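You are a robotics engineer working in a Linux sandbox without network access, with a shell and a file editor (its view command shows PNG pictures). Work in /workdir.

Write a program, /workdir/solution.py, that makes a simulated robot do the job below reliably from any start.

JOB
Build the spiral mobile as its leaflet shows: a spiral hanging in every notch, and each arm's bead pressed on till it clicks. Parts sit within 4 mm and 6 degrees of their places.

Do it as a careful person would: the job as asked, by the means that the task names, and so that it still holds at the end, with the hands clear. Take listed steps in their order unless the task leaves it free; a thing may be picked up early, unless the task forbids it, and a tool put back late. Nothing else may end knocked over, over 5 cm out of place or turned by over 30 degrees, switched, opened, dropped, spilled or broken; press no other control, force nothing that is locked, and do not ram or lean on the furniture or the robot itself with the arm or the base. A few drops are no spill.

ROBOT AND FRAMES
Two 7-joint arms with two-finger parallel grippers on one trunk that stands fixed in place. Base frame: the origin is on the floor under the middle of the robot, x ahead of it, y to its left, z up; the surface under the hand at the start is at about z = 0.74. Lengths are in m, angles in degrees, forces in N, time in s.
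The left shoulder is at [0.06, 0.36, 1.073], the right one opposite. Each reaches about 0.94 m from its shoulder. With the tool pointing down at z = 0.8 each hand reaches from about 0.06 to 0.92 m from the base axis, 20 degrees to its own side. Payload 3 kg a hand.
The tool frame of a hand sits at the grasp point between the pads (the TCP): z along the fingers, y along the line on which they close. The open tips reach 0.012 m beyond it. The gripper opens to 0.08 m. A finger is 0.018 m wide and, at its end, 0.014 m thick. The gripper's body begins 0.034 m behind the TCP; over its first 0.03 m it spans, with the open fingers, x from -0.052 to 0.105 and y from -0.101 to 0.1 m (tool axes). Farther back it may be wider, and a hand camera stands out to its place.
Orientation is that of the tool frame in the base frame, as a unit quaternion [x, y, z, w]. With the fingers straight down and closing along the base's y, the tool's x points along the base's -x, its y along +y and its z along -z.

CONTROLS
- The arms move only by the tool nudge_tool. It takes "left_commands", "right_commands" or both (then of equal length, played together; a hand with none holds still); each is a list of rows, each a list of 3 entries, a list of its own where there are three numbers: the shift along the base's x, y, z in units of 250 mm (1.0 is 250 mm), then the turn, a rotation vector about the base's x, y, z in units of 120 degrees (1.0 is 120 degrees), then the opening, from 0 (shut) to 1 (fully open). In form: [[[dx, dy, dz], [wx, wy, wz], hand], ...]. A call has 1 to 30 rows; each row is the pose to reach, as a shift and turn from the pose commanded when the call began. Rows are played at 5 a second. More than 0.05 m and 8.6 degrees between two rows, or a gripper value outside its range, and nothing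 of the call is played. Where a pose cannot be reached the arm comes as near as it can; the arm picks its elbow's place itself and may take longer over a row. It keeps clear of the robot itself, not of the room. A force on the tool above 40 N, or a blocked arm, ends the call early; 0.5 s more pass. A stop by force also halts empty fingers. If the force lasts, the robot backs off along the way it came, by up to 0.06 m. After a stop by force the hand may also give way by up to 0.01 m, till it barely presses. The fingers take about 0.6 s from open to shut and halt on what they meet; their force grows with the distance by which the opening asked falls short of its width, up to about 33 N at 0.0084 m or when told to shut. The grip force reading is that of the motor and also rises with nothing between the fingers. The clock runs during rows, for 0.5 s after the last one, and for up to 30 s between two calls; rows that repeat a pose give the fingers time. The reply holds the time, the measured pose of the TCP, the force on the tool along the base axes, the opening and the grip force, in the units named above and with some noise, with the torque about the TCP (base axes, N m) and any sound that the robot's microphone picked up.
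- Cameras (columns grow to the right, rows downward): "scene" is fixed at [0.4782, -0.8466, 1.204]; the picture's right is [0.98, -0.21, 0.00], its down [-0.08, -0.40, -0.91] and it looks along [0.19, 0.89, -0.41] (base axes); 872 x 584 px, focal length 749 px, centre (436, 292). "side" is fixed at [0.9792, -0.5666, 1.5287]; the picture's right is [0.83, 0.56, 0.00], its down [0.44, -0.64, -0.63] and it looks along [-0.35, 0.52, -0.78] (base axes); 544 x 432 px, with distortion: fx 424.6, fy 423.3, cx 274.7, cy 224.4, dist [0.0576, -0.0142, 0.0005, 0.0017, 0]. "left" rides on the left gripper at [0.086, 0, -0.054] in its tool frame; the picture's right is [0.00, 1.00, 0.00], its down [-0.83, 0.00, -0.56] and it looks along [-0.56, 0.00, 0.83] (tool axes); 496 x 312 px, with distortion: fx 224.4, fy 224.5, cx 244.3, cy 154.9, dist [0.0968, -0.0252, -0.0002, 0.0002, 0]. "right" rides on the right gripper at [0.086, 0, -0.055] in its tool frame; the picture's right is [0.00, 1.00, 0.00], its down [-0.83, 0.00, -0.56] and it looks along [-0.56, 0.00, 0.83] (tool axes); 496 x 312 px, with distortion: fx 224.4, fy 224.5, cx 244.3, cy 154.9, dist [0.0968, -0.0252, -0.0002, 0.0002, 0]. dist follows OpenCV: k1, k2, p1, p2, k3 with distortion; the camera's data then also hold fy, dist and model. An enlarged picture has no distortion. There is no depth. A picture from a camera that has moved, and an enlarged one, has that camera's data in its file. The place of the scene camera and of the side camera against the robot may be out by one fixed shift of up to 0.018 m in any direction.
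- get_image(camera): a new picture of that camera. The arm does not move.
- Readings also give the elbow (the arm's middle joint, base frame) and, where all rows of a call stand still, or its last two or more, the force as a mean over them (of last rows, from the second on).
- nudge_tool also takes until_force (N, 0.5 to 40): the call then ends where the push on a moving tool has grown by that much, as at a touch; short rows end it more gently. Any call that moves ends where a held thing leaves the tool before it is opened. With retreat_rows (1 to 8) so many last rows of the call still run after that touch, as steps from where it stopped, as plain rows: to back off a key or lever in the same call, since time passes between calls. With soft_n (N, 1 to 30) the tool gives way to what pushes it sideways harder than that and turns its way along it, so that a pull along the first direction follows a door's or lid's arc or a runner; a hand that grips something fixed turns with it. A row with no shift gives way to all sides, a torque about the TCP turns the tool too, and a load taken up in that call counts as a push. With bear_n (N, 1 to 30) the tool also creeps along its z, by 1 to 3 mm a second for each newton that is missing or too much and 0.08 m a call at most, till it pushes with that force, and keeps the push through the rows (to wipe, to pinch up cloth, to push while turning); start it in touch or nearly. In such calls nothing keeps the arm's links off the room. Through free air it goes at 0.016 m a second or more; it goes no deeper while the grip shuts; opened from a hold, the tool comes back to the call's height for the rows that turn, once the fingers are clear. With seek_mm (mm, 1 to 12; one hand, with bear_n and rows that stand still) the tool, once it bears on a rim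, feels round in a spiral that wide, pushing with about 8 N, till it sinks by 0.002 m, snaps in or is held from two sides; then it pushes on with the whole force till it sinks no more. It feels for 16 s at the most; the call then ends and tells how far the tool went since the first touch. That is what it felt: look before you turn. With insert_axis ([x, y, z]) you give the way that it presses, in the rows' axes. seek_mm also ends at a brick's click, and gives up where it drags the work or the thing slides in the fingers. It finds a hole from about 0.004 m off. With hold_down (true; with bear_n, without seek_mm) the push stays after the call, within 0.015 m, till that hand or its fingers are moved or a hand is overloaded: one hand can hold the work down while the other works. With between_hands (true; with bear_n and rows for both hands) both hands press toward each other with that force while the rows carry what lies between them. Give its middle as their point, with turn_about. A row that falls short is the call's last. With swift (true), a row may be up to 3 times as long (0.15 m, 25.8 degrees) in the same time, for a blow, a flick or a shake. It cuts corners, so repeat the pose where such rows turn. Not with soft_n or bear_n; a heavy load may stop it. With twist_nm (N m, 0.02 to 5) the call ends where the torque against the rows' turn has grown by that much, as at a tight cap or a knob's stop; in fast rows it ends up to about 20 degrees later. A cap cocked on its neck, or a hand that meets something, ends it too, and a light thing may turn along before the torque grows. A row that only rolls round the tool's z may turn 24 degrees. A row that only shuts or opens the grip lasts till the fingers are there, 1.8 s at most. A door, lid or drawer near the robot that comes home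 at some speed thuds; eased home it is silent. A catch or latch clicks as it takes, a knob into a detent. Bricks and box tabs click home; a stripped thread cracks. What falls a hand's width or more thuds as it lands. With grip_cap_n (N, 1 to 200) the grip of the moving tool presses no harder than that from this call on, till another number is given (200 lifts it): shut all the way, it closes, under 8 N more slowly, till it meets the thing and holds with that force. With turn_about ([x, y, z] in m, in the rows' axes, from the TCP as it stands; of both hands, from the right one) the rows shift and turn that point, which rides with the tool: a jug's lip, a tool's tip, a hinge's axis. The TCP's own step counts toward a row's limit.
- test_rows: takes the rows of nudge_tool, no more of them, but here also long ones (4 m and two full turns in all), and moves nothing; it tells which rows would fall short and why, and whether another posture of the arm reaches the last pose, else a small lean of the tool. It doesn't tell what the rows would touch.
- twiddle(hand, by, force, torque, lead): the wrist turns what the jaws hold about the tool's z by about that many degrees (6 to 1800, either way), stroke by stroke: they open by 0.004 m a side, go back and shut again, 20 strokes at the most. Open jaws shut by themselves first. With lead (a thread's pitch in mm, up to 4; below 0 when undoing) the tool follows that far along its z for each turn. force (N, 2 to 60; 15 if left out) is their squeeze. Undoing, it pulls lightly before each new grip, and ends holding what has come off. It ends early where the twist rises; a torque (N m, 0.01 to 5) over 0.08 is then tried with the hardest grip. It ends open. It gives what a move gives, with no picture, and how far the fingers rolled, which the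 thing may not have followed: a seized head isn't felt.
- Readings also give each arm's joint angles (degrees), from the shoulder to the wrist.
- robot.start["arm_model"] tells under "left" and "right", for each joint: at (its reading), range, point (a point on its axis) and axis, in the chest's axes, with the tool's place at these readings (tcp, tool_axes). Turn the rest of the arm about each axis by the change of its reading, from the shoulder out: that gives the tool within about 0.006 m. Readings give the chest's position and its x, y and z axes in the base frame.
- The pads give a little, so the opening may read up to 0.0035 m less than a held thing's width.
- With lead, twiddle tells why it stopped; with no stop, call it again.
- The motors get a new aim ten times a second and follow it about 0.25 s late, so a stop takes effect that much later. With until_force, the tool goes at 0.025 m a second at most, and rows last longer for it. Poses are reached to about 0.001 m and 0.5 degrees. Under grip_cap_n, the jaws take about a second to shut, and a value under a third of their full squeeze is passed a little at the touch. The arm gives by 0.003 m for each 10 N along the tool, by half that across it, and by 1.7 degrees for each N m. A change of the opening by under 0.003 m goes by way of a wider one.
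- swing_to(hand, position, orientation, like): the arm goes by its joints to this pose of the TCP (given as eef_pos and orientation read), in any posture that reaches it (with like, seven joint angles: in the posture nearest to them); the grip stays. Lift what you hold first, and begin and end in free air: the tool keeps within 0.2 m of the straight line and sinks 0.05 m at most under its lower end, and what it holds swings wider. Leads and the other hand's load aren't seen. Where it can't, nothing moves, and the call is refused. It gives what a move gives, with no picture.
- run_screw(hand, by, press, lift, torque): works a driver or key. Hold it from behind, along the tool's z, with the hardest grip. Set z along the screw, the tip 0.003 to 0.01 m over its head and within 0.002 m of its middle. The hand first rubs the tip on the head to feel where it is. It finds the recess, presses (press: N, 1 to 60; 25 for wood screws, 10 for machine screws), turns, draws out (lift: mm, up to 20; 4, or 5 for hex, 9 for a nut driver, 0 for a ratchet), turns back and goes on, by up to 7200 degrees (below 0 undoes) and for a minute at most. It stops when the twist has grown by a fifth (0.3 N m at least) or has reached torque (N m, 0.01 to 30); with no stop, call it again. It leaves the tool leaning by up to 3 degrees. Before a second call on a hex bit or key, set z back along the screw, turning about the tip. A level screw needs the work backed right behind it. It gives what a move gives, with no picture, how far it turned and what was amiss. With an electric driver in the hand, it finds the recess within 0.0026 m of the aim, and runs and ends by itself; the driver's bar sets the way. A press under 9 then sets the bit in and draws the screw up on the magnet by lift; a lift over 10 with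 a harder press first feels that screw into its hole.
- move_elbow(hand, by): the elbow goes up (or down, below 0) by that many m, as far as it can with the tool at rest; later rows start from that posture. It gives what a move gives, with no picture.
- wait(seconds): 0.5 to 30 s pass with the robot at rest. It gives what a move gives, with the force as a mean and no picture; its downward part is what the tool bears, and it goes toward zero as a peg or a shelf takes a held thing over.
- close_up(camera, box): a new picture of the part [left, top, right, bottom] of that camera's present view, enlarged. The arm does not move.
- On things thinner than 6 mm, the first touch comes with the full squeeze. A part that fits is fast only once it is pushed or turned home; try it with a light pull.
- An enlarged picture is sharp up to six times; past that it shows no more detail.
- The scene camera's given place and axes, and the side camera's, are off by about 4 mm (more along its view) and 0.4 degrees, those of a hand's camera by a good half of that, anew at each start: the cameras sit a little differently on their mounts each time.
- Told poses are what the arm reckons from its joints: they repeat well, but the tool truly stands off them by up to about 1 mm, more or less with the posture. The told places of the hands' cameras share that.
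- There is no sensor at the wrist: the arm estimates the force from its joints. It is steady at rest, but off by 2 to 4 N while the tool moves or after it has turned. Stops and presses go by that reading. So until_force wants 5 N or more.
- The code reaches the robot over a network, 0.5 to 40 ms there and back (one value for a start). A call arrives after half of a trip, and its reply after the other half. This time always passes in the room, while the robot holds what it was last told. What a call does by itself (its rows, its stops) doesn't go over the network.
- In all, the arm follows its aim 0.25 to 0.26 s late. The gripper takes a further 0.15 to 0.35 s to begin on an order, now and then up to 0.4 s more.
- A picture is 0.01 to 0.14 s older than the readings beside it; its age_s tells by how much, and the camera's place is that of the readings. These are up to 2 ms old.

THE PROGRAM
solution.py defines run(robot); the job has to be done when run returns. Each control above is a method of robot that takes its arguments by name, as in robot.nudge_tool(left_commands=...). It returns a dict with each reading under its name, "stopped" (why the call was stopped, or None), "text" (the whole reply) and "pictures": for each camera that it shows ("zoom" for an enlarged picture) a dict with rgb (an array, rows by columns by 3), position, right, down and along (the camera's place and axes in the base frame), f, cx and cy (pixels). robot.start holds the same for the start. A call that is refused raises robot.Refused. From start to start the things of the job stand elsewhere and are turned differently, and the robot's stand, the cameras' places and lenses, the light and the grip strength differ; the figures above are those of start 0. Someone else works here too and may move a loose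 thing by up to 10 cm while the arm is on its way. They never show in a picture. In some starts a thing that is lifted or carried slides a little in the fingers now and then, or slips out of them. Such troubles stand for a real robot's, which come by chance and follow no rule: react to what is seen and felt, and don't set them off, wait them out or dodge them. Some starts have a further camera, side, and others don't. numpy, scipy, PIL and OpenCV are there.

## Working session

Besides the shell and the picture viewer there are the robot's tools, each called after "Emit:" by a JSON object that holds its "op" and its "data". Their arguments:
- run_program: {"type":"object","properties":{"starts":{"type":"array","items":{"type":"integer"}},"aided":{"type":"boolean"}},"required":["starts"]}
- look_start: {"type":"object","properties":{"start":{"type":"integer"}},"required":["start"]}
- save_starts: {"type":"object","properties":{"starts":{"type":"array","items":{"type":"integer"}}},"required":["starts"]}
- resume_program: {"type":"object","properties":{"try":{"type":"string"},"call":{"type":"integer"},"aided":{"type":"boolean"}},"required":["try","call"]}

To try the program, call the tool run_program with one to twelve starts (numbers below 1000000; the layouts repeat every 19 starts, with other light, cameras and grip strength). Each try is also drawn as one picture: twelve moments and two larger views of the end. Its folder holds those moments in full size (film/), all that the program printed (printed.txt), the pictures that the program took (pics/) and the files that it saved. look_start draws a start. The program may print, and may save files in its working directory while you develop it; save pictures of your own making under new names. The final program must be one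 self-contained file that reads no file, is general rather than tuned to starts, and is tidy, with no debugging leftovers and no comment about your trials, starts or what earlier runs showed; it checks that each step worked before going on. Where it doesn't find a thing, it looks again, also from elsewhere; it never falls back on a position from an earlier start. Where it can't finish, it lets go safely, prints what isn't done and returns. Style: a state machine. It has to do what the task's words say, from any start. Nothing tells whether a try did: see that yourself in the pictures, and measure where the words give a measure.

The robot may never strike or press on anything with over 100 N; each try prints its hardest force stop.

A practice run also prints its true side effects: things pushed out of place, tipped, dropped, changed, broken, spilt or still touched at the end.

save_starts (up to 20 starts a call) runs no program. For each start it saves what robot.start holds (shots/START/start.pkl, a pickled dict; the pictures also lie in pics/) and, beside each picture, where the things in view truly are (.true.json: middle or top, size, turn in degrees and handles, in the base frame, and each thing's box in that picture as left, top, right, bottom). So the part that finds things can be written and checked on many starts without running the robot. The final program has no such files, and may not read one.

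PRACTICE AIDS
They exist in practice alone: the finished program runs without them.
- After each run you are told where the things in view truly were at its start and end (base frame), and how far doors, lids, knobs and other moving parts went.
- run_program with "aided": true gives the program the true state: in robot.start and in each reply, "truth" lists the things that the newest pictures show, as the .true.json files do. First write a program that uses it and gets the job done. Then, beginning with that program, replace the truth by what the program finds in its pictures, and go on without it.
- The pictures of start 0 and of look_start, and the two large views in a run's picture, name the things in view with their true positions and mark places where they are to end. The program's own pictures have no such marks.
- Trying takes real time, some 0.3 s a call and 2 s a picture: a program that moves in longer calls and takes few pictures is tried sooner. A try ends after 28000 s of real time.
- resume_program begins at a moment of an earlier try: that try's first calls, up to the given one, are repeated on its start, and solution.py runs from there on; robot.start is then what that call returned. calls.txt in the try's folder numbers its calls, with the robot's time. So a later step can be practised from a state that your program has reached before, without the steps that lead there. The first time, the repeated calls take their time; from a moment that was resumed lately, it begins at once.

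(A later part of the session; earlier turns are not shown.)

```bash
cd /workdir && wc -l src/*.py && ls dev && cat dev/fk.sh dev/dev.sh dev/mk.sh
```

```text
   113 src/a_head.py
   208 src/b_fit.py
   105 src/c_shapes.py
   234 src/d_find.py
   135 src/d_lost.py
   430 src/e_plan.py
   303 src/f_hand.py
   117 src/g_world.py
   503 src/h_work.py
   460 src/i_steps.py
  2608 total
base.py
calib.py
calib2.py
dev.sh
e1.py
ed.py
exp_bead.py
exp_bead2.py
exp_bias.py
exp_drop.py
exp_rec.py
fake.py
fake_more.py
fits.py
fk.sh
kin.py
last.sh
layouts.pkl
layouts.py
lib.py
links.py
maps.py
mk.sh
mont.py
mosaic.py
places.py
shots.py
showp.py
simplan.py
sum.sh
tail.py
tdet.py
tfall.py
why.py
worlds
#!/bin/bash
# fk.sh worlds... : two at a time
cd /workdir; export OMP_NUM_THREADS=1 OPENBLAS_NUM_THREADS=1; printf "%s\n" "$@" | xargs -P2 -I{} sh -c 'timeout ${T:-120} python3 dev/fake.py {} > /tmp/fk_{}.txt 2>&1 || echo " TIMEOUT" >> /tmp/fk_{}.txt'; for w in "$@"; do cut -c1-${C:-420} /tmp/fk_$w.txt; done
#!/bin/bash
# dev.sh [python line appended]
cd /workdir; cat src/*.py dev/tail.py > solution.py; for l in "$@"; do echo "$l" >> solution.py; done; python3 -m py_compile solution.py; python3 -m pyflakes solution.py 2>/dev/null | head
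#!/bin/bash
cd /workdir; cat "$@" > solution.py; python3 -m py_compile solution.py
```

```bash
cd /workdir && cat src/i_steps.py
```

```text
# ---------------------------------------------------------------- the leaflet's steps

class State(Enum):
    SURVEY = "finding the parts"
    SEARCH = "finding a part again"
    CLEAR = "making room for the mobile"
    POST = "the post in the foot"
    HUB = "the hub on the post"
    ARMS = "the arms in the hub"
    INNER = "the inner spirals"
    OUTER = "the outer spirals"
    BEADS = "the beads"
    FINISH = "standing the mobile upright"
    DONE = "done"


# The arms in the order in which they come round in each step, so that the purple one ends in front.
ROUNDS = {State.ARMS: (0, 3, 2, 1), State.INNER: (0, 3, 2, 1), State.OUTER: (1, 0, 3, 2), State.BEADS: (2, 1, 0, 3)}
MISSES = np.array([[0, 0], [0, 1], [0, -1], [1, 0], [-1, 0], [0, 2], [0, -2]])


def station_yaws(k):
    """The hub's yaw with arm k pointing at the robot, and after it others that leave more room at the sides."""
    return [180 - 90 * k + aside for aside in (0, -45, 45, -25, 25, -65, 65)]


class Builder(Workshop):
    def __init__(self, robot):
        super().__init__(robot)
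        self.upright, self.misses, self.sought = False, Counter(), set()

    def open_work(self):
        """For each state, what is left of it."""
        mobile = self.mobile
        if self.place is None:
            return {State.SURVEY: [None]}
        done = {State.ARMS: mobile.arms, State.BEADS: mobile.beads,
                State.INNER: {k for k, notch in mobile.spirals if notch == "inner"},
                State.OUTER: {k for k, notch in mobile.spirals if notch == "outer"}}
        busy = any(hand.held for hand in self.hands)
        work = {State.SEARCH: [name for name in PARTS if self.missing(name) and name not in self.sought and not busy],
                State.CLEAR: [] if mobile.post or self.right.held else self.in_the_way(),
                State.POST: [None] * (mobile.post is None), State.HUB: [None] * (mobile.hub is None),
                **{state: [k for k in order if k not in done[state]] for state, order in ROUNDS.items()},
                State.FINISH: [None] * (not self.upright)}
        return {state: left for state, left in work.items() if left}

    def in_the_way(self):
        return [thing for thing in self.world.things if thing.kind != "post"
                and (in_the_way(thing, self.mobile.foot.p, self.place) or not self.movable(thing))]

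    def survey(self, _):
        world, uncalibrated = self.world, list(self.hands)
        for hand in self.hands:
            self.visit(hand, OUTLOOKS[0])
            hand.white = hand.white * table_colour(hand.look()) / 128
        for outlooks in (OUTLOOKS[:4], OUTLOOKS[4:7], OUTLOOKS[7:]):
            for hand in self.hands:
                self.park(self.other(hand))
                for outlook in outlooks:
                    self.visit(hand, outlook)
                    if hand in uncalibrated and hand.calibrate():
                        uncalibrated.remove(hand)
                    self.observe(hand, mapping=True)
            if world.foot() and world.leaflet and all(len(world.named(name)) >= count for name, count in PARTS.items()):
                break
        self.park(self.right)
        if world.foot() is None:
            raise Trouble("the foot is not to be seen")
        self.plan()

    def plan(self):
        world = self.world
        world.mobile = Mobile(world.foot())
        world.floor.finish(world.things, world.mobile.foot, world.leaflet)
        self.place = choose_place(self.right.chain, world.floor, world.things, world.mobile.foot, world.leaflet)

    def recover(self, name):
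        """A part that isn't found now is looked for again when its turn comes."""
        self.search(name)
        if self.missing(name):
            self.sought.add(name)

    def clear(self, thing):
        if not self.free(thing, anyhow):
            raise Trouble(f"the {thing.name} can't be moved")

    def look_down_on(self, point, far):
        """Brings the right hand's camera over a point, as straight above it as the arm can."""
        hand = self.right
        self.park(self.left)
        bearing = azimuth_of(point - hand.chain.shoulder)
        for aside, tilt in product((0, -20, 20), (34, 22, 10)):
            R = lean(bearing + aside, tilt, True)
            goal = Pose(point - R @ hand.camera(Z * far), R)
            q = hand.chain.posture(goal)
            if q is not None and hand.clearance(q, self.world.obstacles()) > 0.02:
                return self.travel(hand, goal, q)
        raise Trouble("the right hand can't look down there")

    def view_socket(self):
        hand, mobile = self.right, self.mobile
        hand.grip(OPEN)
        for _ in range(3):
            self.look_down_on(mobile.foot.p, 0.19)
            view = self.look(hand, mobile.foot.p, 0.025)
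            foot, support = fit_pose(socket_outline, mobile.foot, (0.002, 0.002, 0), (0, 0, 6), [view])
            if support > 0.8:
                mobile.foot = foot
                return
            for foot in find_feet(Classes(self.look(hand))):
                mobile.foot = foot.pose
        raise Trouble("the foot isn't where it was seen")

    def view_post(self):
        """Finds the standing post, and with it the foot."""
        hand, mobile = self.right, self.mobile
        hand.grip(OPEN)
        for aside in ((-0.08, 0, 0), (0, -0.08, 0), (0, 0.08, 0)):
            self.look_down_on(mobile.foot.p + aside, 0.36)
            near = [post for post in find_standing_posts(Classes(self.look(hand))) if norm(post.pose.p - mobile.post.p) < 0.15]
            if near:
                return mobile.stand(max(near, key=lambda post: post.merit).pose)
        mobile.post = None
        raise Trouble("the post doesn't stand in the foot")

    def way_in(self, post):
        """The best way round to seat the held post and then draw the foot to its place by a low grip."""
        chain, mobile, world, ways = self.right.chain, self.mobile, self.world, []
        obstacles = np.vstack([body_of([thing for thing in world.things + [world.leaflet] if thing and thing.kind != "post"]), TRUNK])
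        drawn = np.linspace(np.zeros(3), self.place - mobile.foot.p, 6)
        for quarter in range(4):
            seat = mobile.seat_of_post() * flat((0, 0, 0), 90 * quarter)
            tool = seat * post.pose.inverse()
            for height in TABLE + np.arange(0.08, 0.13, 0.005):
                path = [tool] + [Pose([*tool.p[:2], height] + shift, tool.R) for shift in drawn]
                path.append(path[-1].shifted(-tool.R[:, 2] * 0.06))
                if min(hand_gap(pose, 0.045, obstacles) for pose in path) > 0.008:
                    q = chain.posture(tool.shifted(Z * 0.06), *path)
                    if q is not None and links_gap(chain.links(q)[1], obstacles) > 0.05:
                        ways.append((min(chain.margin(q), 25) - 1000 * max(height, TABLE + 0.095), seat, q, height))
                    break
        return max(ways, key=lambda way: way[0])[1:] if ways else None

    def lower_home(self, hand, tool, depth, slack):
        """Lowers the held part by its joint's depth to this pose of the tool, feeling for the way in if it must."""
        hand.go(tool.shifted(Z * (depth + 0.004 + slack)))
        hand.step(-Z * (depth + 0.008 + 2 * slack), pace=0.003, touch=8)
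        if hand.pose.p[2] > tool.p[2] + 0.003:
            hand.seek(-Z, 12, 4)
        if abs(hand.pose.p[2] - tool.p[2]) > slack:
            raise Trouble(f"the {hand.held.name} doesn't go home")

    def set_post(self, _):
        hand, mobile = self.right, self.mobile
        if not hand.held:
            self.view_socket()
        self.fetch(hand, "post", accept=self.way_in)
        way = self.way_in(hand.held)
        if way is None:
            raise Trouble("the hand can't bring the post to the socket")
        seat, q, height = way
        self.travel(hand, (seat * hand.held.pose.inverse()).shifted(Z * 0.06), q)
        self.inspect(hand)
        try:
            self.lower_home(hand, seat * hand.held.pose.inverse(), SOCKET_DEPTH, 0.01)
        except Trouble:
            hand.step(Z * 0.05, pace=0.01)
            raise
        hand.grip(0.035)
        mobile.post = mobile.seat_of_post()
        try:
            self.draw_foot(hand, height)
        finally:
            hand.grip(0.045)
            hand.step(-hand.pose.R[:, 2] * 0.06, pace=0.012)

    def draw_foot(self, hand, height):
        """Grips the seated post low down, so that the foot doesn't tip, and draws it to the mobile's place."""
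        mobile = self.mobile
        way = self.place - mobile.foot.p
        if norm(way) > 0.005:
            hand.go(Pose([*hand.pose.p[:2], height], hand.pose.R), touch=8)
            hand.grip(0)
            start = hand.pose.p
            hand.step(way + unit(way) * 0.005, pace=0.005)
            hand.step(-unit(way) * 0.005, pace=0.002)
            mobile.stand(mobile.post.shifted((hand.pose.p - start) * [1, 1, 0]))

    def set_hub(self, _):
        hand, mobile = self.right, self.mobile
        if not hand.held:
            self.view_post()
        self.fetch(hand, "hub")
        ways = []
        for quarter in range(4):
            tool = mobile.seat_of_hub() * flat((0, 0, 0), 90 * quarter) * hand.held.pose.inverse()
            q = hand.chain.posture(tool.shifted(Z * 0.06), tool.shifted(Z * 0.05 - heading(tool.yaw) * 0.05), tool)
            if q is not None:
                ways.append((abs(q[6]), tool, q))
        if not ways:
            raise Trouble("the hand can't bring the hub to the post")
        _, tool, q = min(ways, key=lambda way: way[0])
        self.travel(hand, tool.shifted(Z * 0.06), q)
        self.inspect(hand)
        views = []
        for side in (1, -1):
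            hand.go(tool.shifted(Z * 0.05 - heading(tool.yaw) * 0.045 + heading(tool.yaw + 90) * side * 0.03))
            views.append(self.look(hand, mobile.post(SIGNS * POST / 2), 0.015))
        post, support = fit_pose(standing_post_outline, mobile.post, (0.004, 0.004, 0.0006), (2, 2, 5), views, None, mobile.foot)
        if support < 0.5:
            raise Trouble("the post isn't where it was seen")
        mobile.stand(post)
        seat = flat(mobile.seat_of_hub().p, hand.load.pose.yaw + wrap(post.yaw - hand.load.pose.yaw, 90))
        tool = seat * hand.held.pose.inverse()
        with self.leaving(hand, tool.shifted(Z * 0.08)):
            self.lower_home(hand, tool, HUB_DEPTH, 0.004)
            hand.grip(0.072)
            mobile.hub = flat(seat.p, wrap(seat.yaw + 90, 90) - 90 - 90 * ROUNDS[State.ARMS][0])

    def watch_hub(self):
        """Brings the left hand's camera to where it sees the hub from the front, and gives the hub's pose from there."""
        hand, hub = self.left, self.mobile.hub
        R = lean(azimuth_of(hub.p - hand.chain.shoulder), 20)
        goal = Pose(hub.p - R @ hand.camera(Z * 0.36), R)
        if norm(goal.p - hand.pose.p) > 0.04:
            self.travel(hand, goal)
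        seen = self.fit_hub([self.look(hand, hub(SIGNS * HUB / 2), 0.02)], (0.006, 0.006, 0.0003), (2, 2, 2))
        if seen is None:
            raise Trouble("the hub can't be watched")
        return seen

    def fit_arm(self, k):
        hand, mobile = self.right, self.mobile
        self.fetch(hand, "arm", [facing - 90 * k for facing in (-90, -120, -60, -150, 180)])
        tool = mobile.seat_of_arm(k) * hand.held.pose.inverse()
        inward = heading(mobile.arm(k).yaw)
        above = tool.shifted(Z * 0.07 - inward * 0.02)
        q = hand.chain.posture(above, tool.shifted(-inward * 0.03), tool.shifted(inward * 0.01))
        self.travel(hand, above, q)
        self.inspect(hand)
        views = []
        for side in (1, -1):
            hand.go(above.shifted(np.cross(Z, inward) * side * 0.045))
            views.append(self.look(hand, mobile.hub(SIGNS * HUB / 2), 0.012))
        hub = self.fit_hub(views, (0.004, 0.004, 0.001), (2, 2, 3))
        if hub is None:
            raise Trouble("the hub isn't where it was seen")
        mobile.settle(hub)
        self.insert_arm(k)
        hand.grip(0.024)
        mobile.arms.add(k)
        mobile.settle(hub)
        hand.step(Z * 0.07, pace=0.012)
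        self.seat_arm(k)

    def insert_arm(self, k):
        """The post gives way too easily for a miss to be felt, so the left hand's camera watches the hub."""
        hand = self.right
        seat = self.mobile.seat_of_arm(k) * self.correction("arm")
        home, inward = seat * hand.held.pose.inverse(), seat.R[:, 0]

        def at(depth):
            return home.shifted(inward * (depth - BORE_DEPTH))

        def pushed():
            return (self.watch_hub().p - unpushed.p) @ inward

        hand.go(at(-0.009).shifted(Z * 0.01))
        hand.go(at(-0.004))
        unpushed = self.watch_hub()
        try:
            hand.go(at(0.006), pace=0.002, touch=10)
            if pushed() > 0.003:
                hand.wiggle(inward, 0.0018)
            if pushed() > 0.004 or hand.go(at(BORE_DEPTH + 0.001), pace=0.002, touch=10) or pushed() > 0.009:
                self.misses["arm"] += 1
                raise Trouble("the arm doesn't go into the hub")
        except Trouble:
            hand.go(at(-0.025), pace=0.003)
            raise

    def correction(self, kind):
        """The shift across its way in with which a part is tried; one that has worked is kept."""
        return Pose(np.r_[0, MISSES[self.misses[kind] % len(MISSES)] * 0.001])

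    def seat_arm(self, k):
        """Looks whether arm k is right in; if not, pushes it home by its pin, with the side of a finger."""
        hand, mobile = self.right, self.mobile
        stand = hand.pose.shifted(heading(mobile.arm(k).yaw + 90) * 0.04)
        for _ in range(4):
            hand.go(stand)
            self.view_hub(hand)
            arm = self.view_arm(hand, k, [stand])[0]
            inward = heading(arm.yaw)
            short = (mobile.arm(k).p - arm.p) @ inward
            if short < 0.002:
                return
            touching = Pose(arm.p - stand.R @ [-0.009, hand.aim / 2 + 0.007, 0.002], stand.R)
            above = touching.shifted(Z * 0.05 - inward * 0.008)
            hand.go(above)
            with self.leaving(hand, above):
                hand.go(touching.shifted(-inward * 0.008))
                hand.go(touching.shifted(inward * (short + 0.002)), pace=0.002, touch=8)
                hand.go(touching.shifted(-inward * 0.005), pace=0.003)

    def view_arm(self, hand, k, stands):
        """Measures arm k from these poses of the hand. Gives its pose, and the views."""
        mobile, views = self.mobile, []
        for stand in stands:
            hand.go(stand)
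            views.append(self.look(hand, mobile.arm(k)(corners((0, 0.093), (0,), (0, -0.018))), 0.014))
        parts = [part for part in mobile.parts() if part.kind in ("spiral", "bead")]
        outline = lambda eye: arm_outline(eye, ARM_LEN - BORE_DEPTH - 0.003)
        guess = mobile.arm(k)
        arm, support = fit_pose(outline, guess, (0.005, 0.004, 0.002), (0, 3, 4), views, body_of(parts), guess * Pose(X * 0.1))
        if support < 0.45:
            raise Trouble("an arm isn't where it should be")
        return arm, views

    def stands(self, k):
        """The left hand's pose before the tip of arm k, and those to the left and right that it looks from."""
        arm = self.mobile.arm(k)
        R, inward = lean(arm.yaw, 90, True), heading(arm.yaw)
        return [Pose(arm.p - inward * back + np.cross(Z, inward) * side - Z * 0.01, R)
                for back, side in ((0.065, 0), (0.045, 0.06), (0.045, -0.06))]

    def come_to_arm(self, k):
        """Brings the left hand, level, before arm k; measures what it holds, and the arm."""
        hand = self.left
        front, *sides = self.stands(k)
        self.travel(hand, front, hand.chain.posture(front, *sides, front.shifted(front.R[:, 2] * 0.14 - Z * 0.045)))
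        self.inspect(hand)
        return self.view_arm(hand, k, sides)[0]

    def ring_on(self, arm, views, notch):
        """The pose of the spiral that hangs near this notch, and how far its ring is off it; None if there is none."""
        guess = hanging(arm, NOTCH[notch])
        ring, support = fit_pose(ring_outline, guess, (0.001, 0.001, 0.005), (10, 4, 2), views,
                                 carried(arm, BODIES["arm"]), guess * Pose(X * RING_R))
        return (ring, arm.inverse()(ring(X * RING_R))[0] - NOTCH[notch]) if support > 0.4 else None

    def hang(self, k, notch, name):
        hand, mobile = self.left, self.mobile
        self.fetch(hand, name, station_yaws(k))
        self.turn_to(station_yaws(k)[0])
        self.park(self.right)
        arm = self.come_to_arm(k)
        level = Pose(R=lean(arm.yaw, 90, True))
        upright = Pose(R=hanging(arm, 0).R @ hand.held.pose.R.T)
        R = level.toward(upright, min(1, 15 / (norm(turn_of(upright.R @ level.R.T)) + 1e-6))).R

        def ring_at(along, drop=0.0):
            return Pose(arm(X * along) - Z * drop - R @ hand.held.pose.p, R)

        hand.go(ring_at(-0.035))
        hand.go(ring_at(-0.012))
        with self.leaving(hand, ring_at(-0.05, 0.004), 0.046):
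            if hand.go(ring_at(NOTCH[notch]), pace=0.008, touch=8):
                raise Trouble(f"the ring of the {name} caught on the arm")
            hand.go(ring_at(NOTCH[notch], 0.008), pace=0.002)
            hand.grip(0.046)
            mobile.spirals.add((k, notch))
        arm, views = self.view_arm(hand, k, self.stands(k)[1:])
        found = self.ring_on(arm, views, notch)
        hand.go(self.stands(k)[0])
        if found is None:
            mobile.spirals.remove((k, notch))
            raise Trouble(f"the {name} doesn't hang on its arm")

    def hang_inner(self, k):
        self.hang(k, "inner", "orange spiral")

    def hang_outer(self, k):
        self.hang(k, "outer", f"{COLOURS[k]} spiral")

    def press_bead(self, k):
        hand, mobile = self.left, self.mobile
        self.fetch(hand, f"{COLOURS[k]} bead", station_yaws(k))
        self.turn_to(station_yaws(k)[0])
        self.grip_hub(quarters=[k])
        try:
            arm = self.come_to_arm(k)
            home = bead_seat(arm.shifted(Z * 0.0005) * self.correction("bead")) * hand.held.pose.inverse()
            inward = arm.R[:, 0]
            hand.go(home.shifted(-inward * 0.03))
            hand.go(home.shifted(-inward * (PIN_LEN + 0.003)))
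            with self.leaving(hand, home.shifted(-inward * 0.06), 0.04):
                if self.click_on(home, inward):
                    hand.grip(0.04)
                    mobile.beads.add(k)
        finally:
            self.release_hub()
        if hand.held:
            self.misses["bead"] += 1
            self.put_back(hand)
            raise Trouble(f"the {COLOURS[k]} bead didn't click")

    def click_on(self, home, inward):
        """Presses the held bead on its pin. Tells whether it clicked; if not, it is left free of the pin."""
        hand = self.left
        clicks, bead = hand.link.clicks, hand.held
        for overtravel in (0.009, 0.009, 0.012, 0.015, 0.018):
            hand.press(home.p + inward * overtravel)
            if hand.link.clicks > clicks:
                return True
            if (home.p - hand.pose.p) @ inward > 0.004:
                hand.step(inward * 0.003, pace=0.001)
                hand.wiggle(inward, 0.0012)
            else:
                # The pin is in, but askew: a new grip lets the bead come straight.
                hand.grip(0.026)
                hand.grip(0)
                hand.held = bead
        return hand.link.clicks > clicks

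    def finish(self, _):
        self.turn_to(station_yaws(ROUNDS[State.BEADS][-1])[0])
        self.upright = True

    def let_go(self):
        """Lays down whatever is held, and brings both hands to rest."""
        for hand in sorted(self.hands, key=lambda hand: norm(hand.pose.p - self.place) if self.place is not None else 0):
            for _ in range(3):
                try:
                    if hand.held:
                        self.put_back(hand)
                    self.park(hand)
                    break
                except Trouble as trouble:
                    print(f"While letting go: {trouble}.")

    def run(self):
        steps = {State.SURVEY: self.survey, State.SEARCH: self.recover, State.CLEAR: self.clear, State.POST: self.set_post,
                 State.HUB: self.set_hub, State.ARMS: self.fit_arm, State.INNER: self.hang_inner,
                 State.OUTER: self.hang_outer, State.BEADS: self.press_bead, State.FINISH: self.finish}
        tries, failures = Counter(), 0
        while failures < 9:
            state, left = next(iter(self.open_work().items()), (State.DONE, None))
            stage = state, len(self.mobile.parts()) if self.mobile else 0
            tries[stage] += 1
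            if state is State.DONE or tries[stage] > 25:
                break
            self.sought = set(filter(self.missing, self.sought))
            try:
                with suppress(Detour):
                    steps[state](left[0])
                failures = 0
            except Trouble as trouble:
                print(f"Trouble with {state.value}: {trouble}.")
                failures += 1
                if failures % 3 == 0:
                    self.let_go()
        self.let_go()
        undone = [state.value for state in self.open_work() if state is not State.SEARCH]
        print("Not done: " + "; ".join(undone) + "." if undone else "The mobile is built.")


def run(robot):
    Builder(robot).run()
```

```bash
cd /workdir && cat dev/fake.py dev/fake_more.py; cat /tmp/fk_0:1.txt | cut -c1-1500
```

```text
# kinematic stand-in: belief = truth. usage: fake.py [-v] world ...   (world: layout number or run dir)
import sys,time,copy,traceback
exec(open('/workdir/dev/lib.py').read()); exec(open('/workdir/dev/maps.py').read())
V='-v' in sys.argv
W={'post':.0172,'hub':.056,'arm':.0068,'bead':.0189,'spiral':.027}
def where(n=4): return '<'.join([f.name for f in traceback.extract_stack()[:-1] if 'all_src' in f.filename and f.name not in('call','play','run','step','go','swing','<module>')][::-1][:n])
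class Robot:
    class Refused(Exception): pass
    def __init__(s,start):
        s.start=dict(start); s.st=dict(start); s.t=0; s.n=0; s.warn={}; s.carry=0; s.att={}; s.left={}
        ch=Pose(start['chest position'],np.array(start['chest axes']).T)
        s.ch={h:Chain(start['arm_model'][h],ch) for h in HANDS}; s.q={h:np.array(start[h+'_joint angles'],float) for h in HANDS}; s.o={h:.08 for h in HANDS}
        s.start.update(s.reply())
    def reply(s):
        r=dict(stopped=None,text='heard: snap',time=s.t); s.n+=1
        for h in HANDS:
            T=s.ch[h].forward(s.q[h])[0]
            r.update({h+'_eef_pos':T.p,h+'_orientation':Rotation.from_matrix(T.R).as_quat(),h+'_opening':s.o[h],h+'_joint angles':s.q[h].copy(),h+'_force':np.zeros(3),h+'_grip_force':0})
        return r
    def note(s,k,g):
        k=(k,where()); s.warn[k]=min(s.warn.get(k,1),g)
    def check(s,h):
        b=s.b; hand=getattr(b,h); tool,L=s.ch[h].links(s.q[h])
        if not b.world.mobile: return
        O=np.vstack([body_of(b.real),body_of(b.mobile.parts()+[b.world.leaflet])])
        g=links_gap(L,O)+.006
        if g<.005: s.note('links',g)
        loc=carried(tool.inverse(),O); g=gap_between(WRIST,loc)
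        for m,hf,R in HAND_BLOCKS: g=min(g,np.min(np.linalg.norm(np.maximum(np.abs((loc[:,:3]-m)@R)-hf,0),axis=1)-loc[:,3]))
        if g<.002: s.note('palm-'+min(b.real+b.mobile.parts()+[b.world.leaflet],key=lambda t:hand_gap(tool,.2,body_of([t]))).kind,g)
        o='left' if h=='right' else 'right'; B=s.ch[h].body(s.q[h],s.o[h])[5:]
        g=gap_between(B,s.ch[o].body(s.q[o],s.o[o]))
        if g<.012: s.note('other',g)
        g=gap_between(B,TRUNK)
        if g<-.005: s.note('trunk',g)
    def nudge_tool(s,left_commands=None,right_commands=None,**k):
        h='left' if left_commands else 'right'; rows=left_commands or right_commands; C=s.ch[h]; T=C.forward(s.q[h])[0]
        for i,(d,w,o) in enumerate(rows):
            goal=Pose(T.p+np.array(d)*.25,turn(np.array(w)*120)@T.R); m=C.margin; C.margin=lambda q:99
            q=C.solve(goal,s.q[h]); C.margin=m
            if q is None: s.note('short',-1); break
            if m(q)<3 and q[3]>43 or q[3]<32: s.note('limit',m(q)/1000)
            s.q[h]=q
            if i%3==0 or i==len(rows)-1: s.check(h)
        dt=.5+.2*len(rows); s.t+=dt; s.carry+=dt*sum(bool(x.held) for x in s.b.hands)
        s.fingers(h,o)
        if V: sys.stdout.write('\n'+' '.join(map(str,('   n',h[0],where(),C.forward(s.q[h])[0].p.round(3),s.q[h].round()))))
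        return s.reply()
    def fingers(s,h,o):
        T=s.ch[h].forward(s.q[h])[0]; b=s.b
        if o>0:
            s.o[h]=o*.08
            if h in s.att:
                t=s.att.pop(h); t=t.at(T*t.pose)
                if t.middle[2]<.8: b.real.append(settle(t))
        elif h in s.att:
            s.left[h]-=1
            if s.left[h]<0 and T.p[2]>.79:
                t=s.att.pop(h); t=t.at(T*t.pose); b.real.append(fall(t,b,s.rng)); s.o[h]=0; r=b.real[-1]
                b.drops.append(f'{t.name[:2]}{t.kind[0]}@{r.middle[:2].round(2)}a{askew(r.kind,r.pose.R[2]):.0f}')
        elif s.o[h] not in list(W.values())+[0]:
            t=min(b.real+b.mobile.parts()[1:3],key=lambda t:gap_between(body_of([t]),balls(T.p,0))); g=gap_between(body_of([t]),balls(T.p,0))
            s.o[h]=W[t.kind] if g<.008 else 0
            if t in b.real and g<.008:
                b.real.remove(t); s.att[h]=t.at(T.inverse()*t.pose); s.left[h]=s.rng.choice([0,0,1,2,3,4,6]) if s.rng.random()<SLIP else 999
    def swing_to(s,hand,position,orientation,like):
        for q in np.linspace(s.q[hand],like,6)[1:]: s.q[hand]=q; s.check(hand)
        s.t+=2; s.carry+=2*sum(bool(x.held) for x in s.b.hands)
        if V: sys.stdout.write('\n'+' '.join(map(str,('   s',hand[0],where(),np.round(position,3),s.q[hand].round()))))
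        return s.reply()
    def wait(s,**k): return s.reply()
class Dummy: pass
Hand.look=lambda s,*a,**k:Dummy()
fit_pose=lambda outline,guess,*a,**k:(guess,1.0)
Classes=lambda v:v
fit_bead=lambda b,*a,**k:(b.pose,1.0)
def load(w):
    if os.path.exists(f'/workdir/dev/worlds/{w}.pkl'):
        d=pickle.load(open(f'/workdir/dev/worlds/{w}.pkl','rb'))
        return [Thing(k,Pose(p,R),c,m) for k,p,R,c,m in d['things']],Pose(*d['foot']),Thing('leaflet',Pose(*d['leaflet'])),d['bare']
    T,edge=layout(int(w)); g=Floor().grid; edge=edge or min(t.middle[0] for t in T)-.06
    return [t for t in T if t.kind not in('foot','leaflet')],[t for t in T if t.kind=='foot'][0].pose,[t for t in T if t.kind=='leaflet'][0],None if 0 else (g[:,0]>edge)&(g[:,1]>-.44)&(g[:,1]<max(t.middle[1] for t in T)+.05)
class Fake(Builder):
    def survey(s,_):
        w=s.world; w.things,foot,w.leaflet,w.floor.bare=s.given; s.real=list(w.things)
        for h in s.hands: s.park(h)
        w.foot=lambda:foot
        s.plan()
    def leads(s,hand,part): return [t.middle for t in s.real if t.name==part.name and not s.world.like(t)]
    def observe(s,hand,mapping=False): return list(s.world.things)
    def lower_home(s,hand,tool,depth,slack): hand.go(tool.shifted(Z*.03)); hand.go(tool)
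    def relay(s,thing,*a,**k):
        s.relays.append(thing.name); t=time.process_time()
        try: return Builder.relay(s,thing,*a,**k)
        finally:
            if time.process_time()-t>20: print(f'slow relay {thing.name} {round(time.process_time()-t)}')
    def turn_to(s,yaw,*a,**k):
        s.turns+=abs(wrap(yaw-s.mobile.hub.yaw))>8; return Builder.turn_to(s,yaw,*a,**k)
exec(open('/workdir/dev/fake_more.py').read())
def make(w,seed=None):
    global find_standing_posts,find_fallen
    w,_,seed=w.partition(':'); globals()['SLIP']=float(os.environ.get('SLIP',.25)) if seed else 0
    r=Robot(pickle.load(open(f'/workdir/shots/{int(str(w).split("_")[0])%19}/start.pkl','rb'))); b=r.b=Fake(r); b.given=load(w); b.relays=[]; b.turns=0
    find_standing_posts=lambda c:[Thing('post',b.mobile.post)]
    find_fallen=lambda views,part,possible:[Thing(t.kind,t.pose,t.colour,SURE) for t in b.real if t.name==part.name and possible(t.middle[None])[0]]
    r.rng=np.random.default_rng([int(seed or 0),int(w.split('_')[0])]); b.drops=[]
    return r,b
def trial(w):
    t=time.process_time(); r,b=make(w); print('==',w,end=' ')
    said=[]
    globals()['print']=lambda *a:said.append(a[0])
    try: b.run()
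    except Exception: said.append(traceback.format_exc()[-700:])
    del globals()['print']; print(' | '.join(f'{c}x {m[:110] if "File" not in m else m}' for m,c in Counter(said).items()).replace('1x The mobile is built.','OK').replace('Trouble with ',''),end='')
    print(f'   P={b.place[:2] if b.place is not None else None} t={r.t:.0f} carry={r.carry:.0f} cpu={time.process_time()-t:.0f} turns={b.turns} relays={",".join(n[:2]+n.split()[-1][0] for n in b.relays)[:60]} drops={" ".join(b.drops)}')
    if 'The mobile is built.' not in said: pickle.dump(dict(things=[(t.kind,t.pose.p,t.pose.R,t.colour,t.merit) for t in b.world.things],place=b.place,mobile=(b.mobile.foot.p,b.mobile.post and 1,b.mobile.hub and b.mobile.hub.yaw,b.mobile.arms,b.mobile.spirals,b.mobile.beads),said=said),open(f'/tmp/end_{w}.pkl','wb'))
    for (k,wh),g in r.warn.items(): print(f'   ! {k} {g*1000:.0f} {wh}')
    sys.stdout.flush()
if __name__=='__main__':
    for w in sys.argv[1:]:
        if w!='-v': trial(w)

def settle(t):
    k=t.kind; m=t.middle; R=t.pose.R
    if k in('bead','hub'):
        a=askew(k,R[2]); h=azimuth_of(-R[:,2])
        if a<(55 if k=='bead' else 38): R=turn(Z*t.pose.yaw)
        elif k=='hub': R=turn(np.cross(R[:,2],Z)/max(norm(np.cross(R[:,2],Z)),1e-6)*(a-(90 if a<140 else 180)))@R
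    elif k=='spiral': R=turn(Z*t.pose.yaw)@turn(X*45*round(roll_of(t)/45))
    elif k=='arm': R=turn(Z*t.pose.yaw)
    else: R=lying(m,unit(R[:,2]*[1,1,0])).R
    t=t.at(Pose(t.pose.p,R)); return t.at(t.pose.shifted(np.r_[m[:2],TABLE+RODS[k][2]]-t.middle))
def fall(t,b,rng):
    others=np.vstack([body_of(b.real),body_of(b.mobile.parts()+[b.world.leaflet])]); h=t.middle[2]-TABLE
    for n in range(3000):
        k=t.kind; yaw=azimuth_of(t.pose.R[:,2 if k=='post' else 0])+rng.normal(0,10+200*h+n/10); R=turn(Z*yaw)
        if k=='bead' and rng.random()<.4: R=turn(Z*rng.uniform(0,360))@turn(Y*rng.uniform(85,180))
        if k=='hub' and rng.random()<h*4: R=R@turn(Y*rng.choice([90,180]))
        if k=='spiral': R=R@turn(X*rng.choice([0,0,45,-45,90]))
        if k=='post': R=lying(t.middle,heading(yaw)).R
        u=t.at(Pose((0,0,0),R)); u=u.at(u.pose.shifted(np.r_[t.middle[:2]+rng.normal(0,.008+.17*h+n*5e-5,2),TABLE+RODS[k][2]]-u.middle)); B=body_of([u])
        if gap_between(B,others)>-.001 and norm((u.middle-b.mobile.foot.p)[:2])>.07 and b.world.floor.inland(u.middle)[0]>.005: return u
    return u
def _stroke(hand,tool,shift):
    b=hand.link.robot.b; hand.grip(0.001); hand.go(tool); hand.step(shift); hand.step(Z*.08)
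    t=min(b.real,key=lambda t:gap_between(body_of([t]),balls(tool.p,0))); n=round(norm(shift)/.0245); a=np.cross(Z,unit(shift))*45*n
    b.real.remove(t); b.real.append(t.at(Pose(t.pose.p+unit(shift)*.0116*n,turn(a)@t.pose.R)))
Hand.stroke=_stroke
Hand.press=lambda s,goal:s.step(goal-s.pose.p)
== 0:1 1x the hub on the post: the hub slipped out of the right hand. | 1x the arms in the hub: the arm slipped out of the right hand. | 1x the inner spirals: the orange spiral slipped out of the left hand. | 1x the outer spirals: the yellow spiral slipped out of the left hand. | 1x the beads: the yellow bead slipped out of the left hand. | 2x the beads: the blue bead slipped out of the left hand. | 1x the beads: the purple bead slipped out of the left hand. | OK   P=[ 0.74 -0.1 ] t=1490 carry=487 cpu=67 turns=12 relays=yeb,yes,pub drops=huh@[ 0.66 -0.22]a0 ara@[ 0.8  -0.34]a0 ors@[ 0.55 -0.1 ]a0 yes@[0.77 0.13]a0 yeb@[ 0.56 -0.29]a0 blb@[ 0.59 -0.23]a0 blb@[0.6  0.04]a0 pub@[ 0.52 -0.05]a0
```

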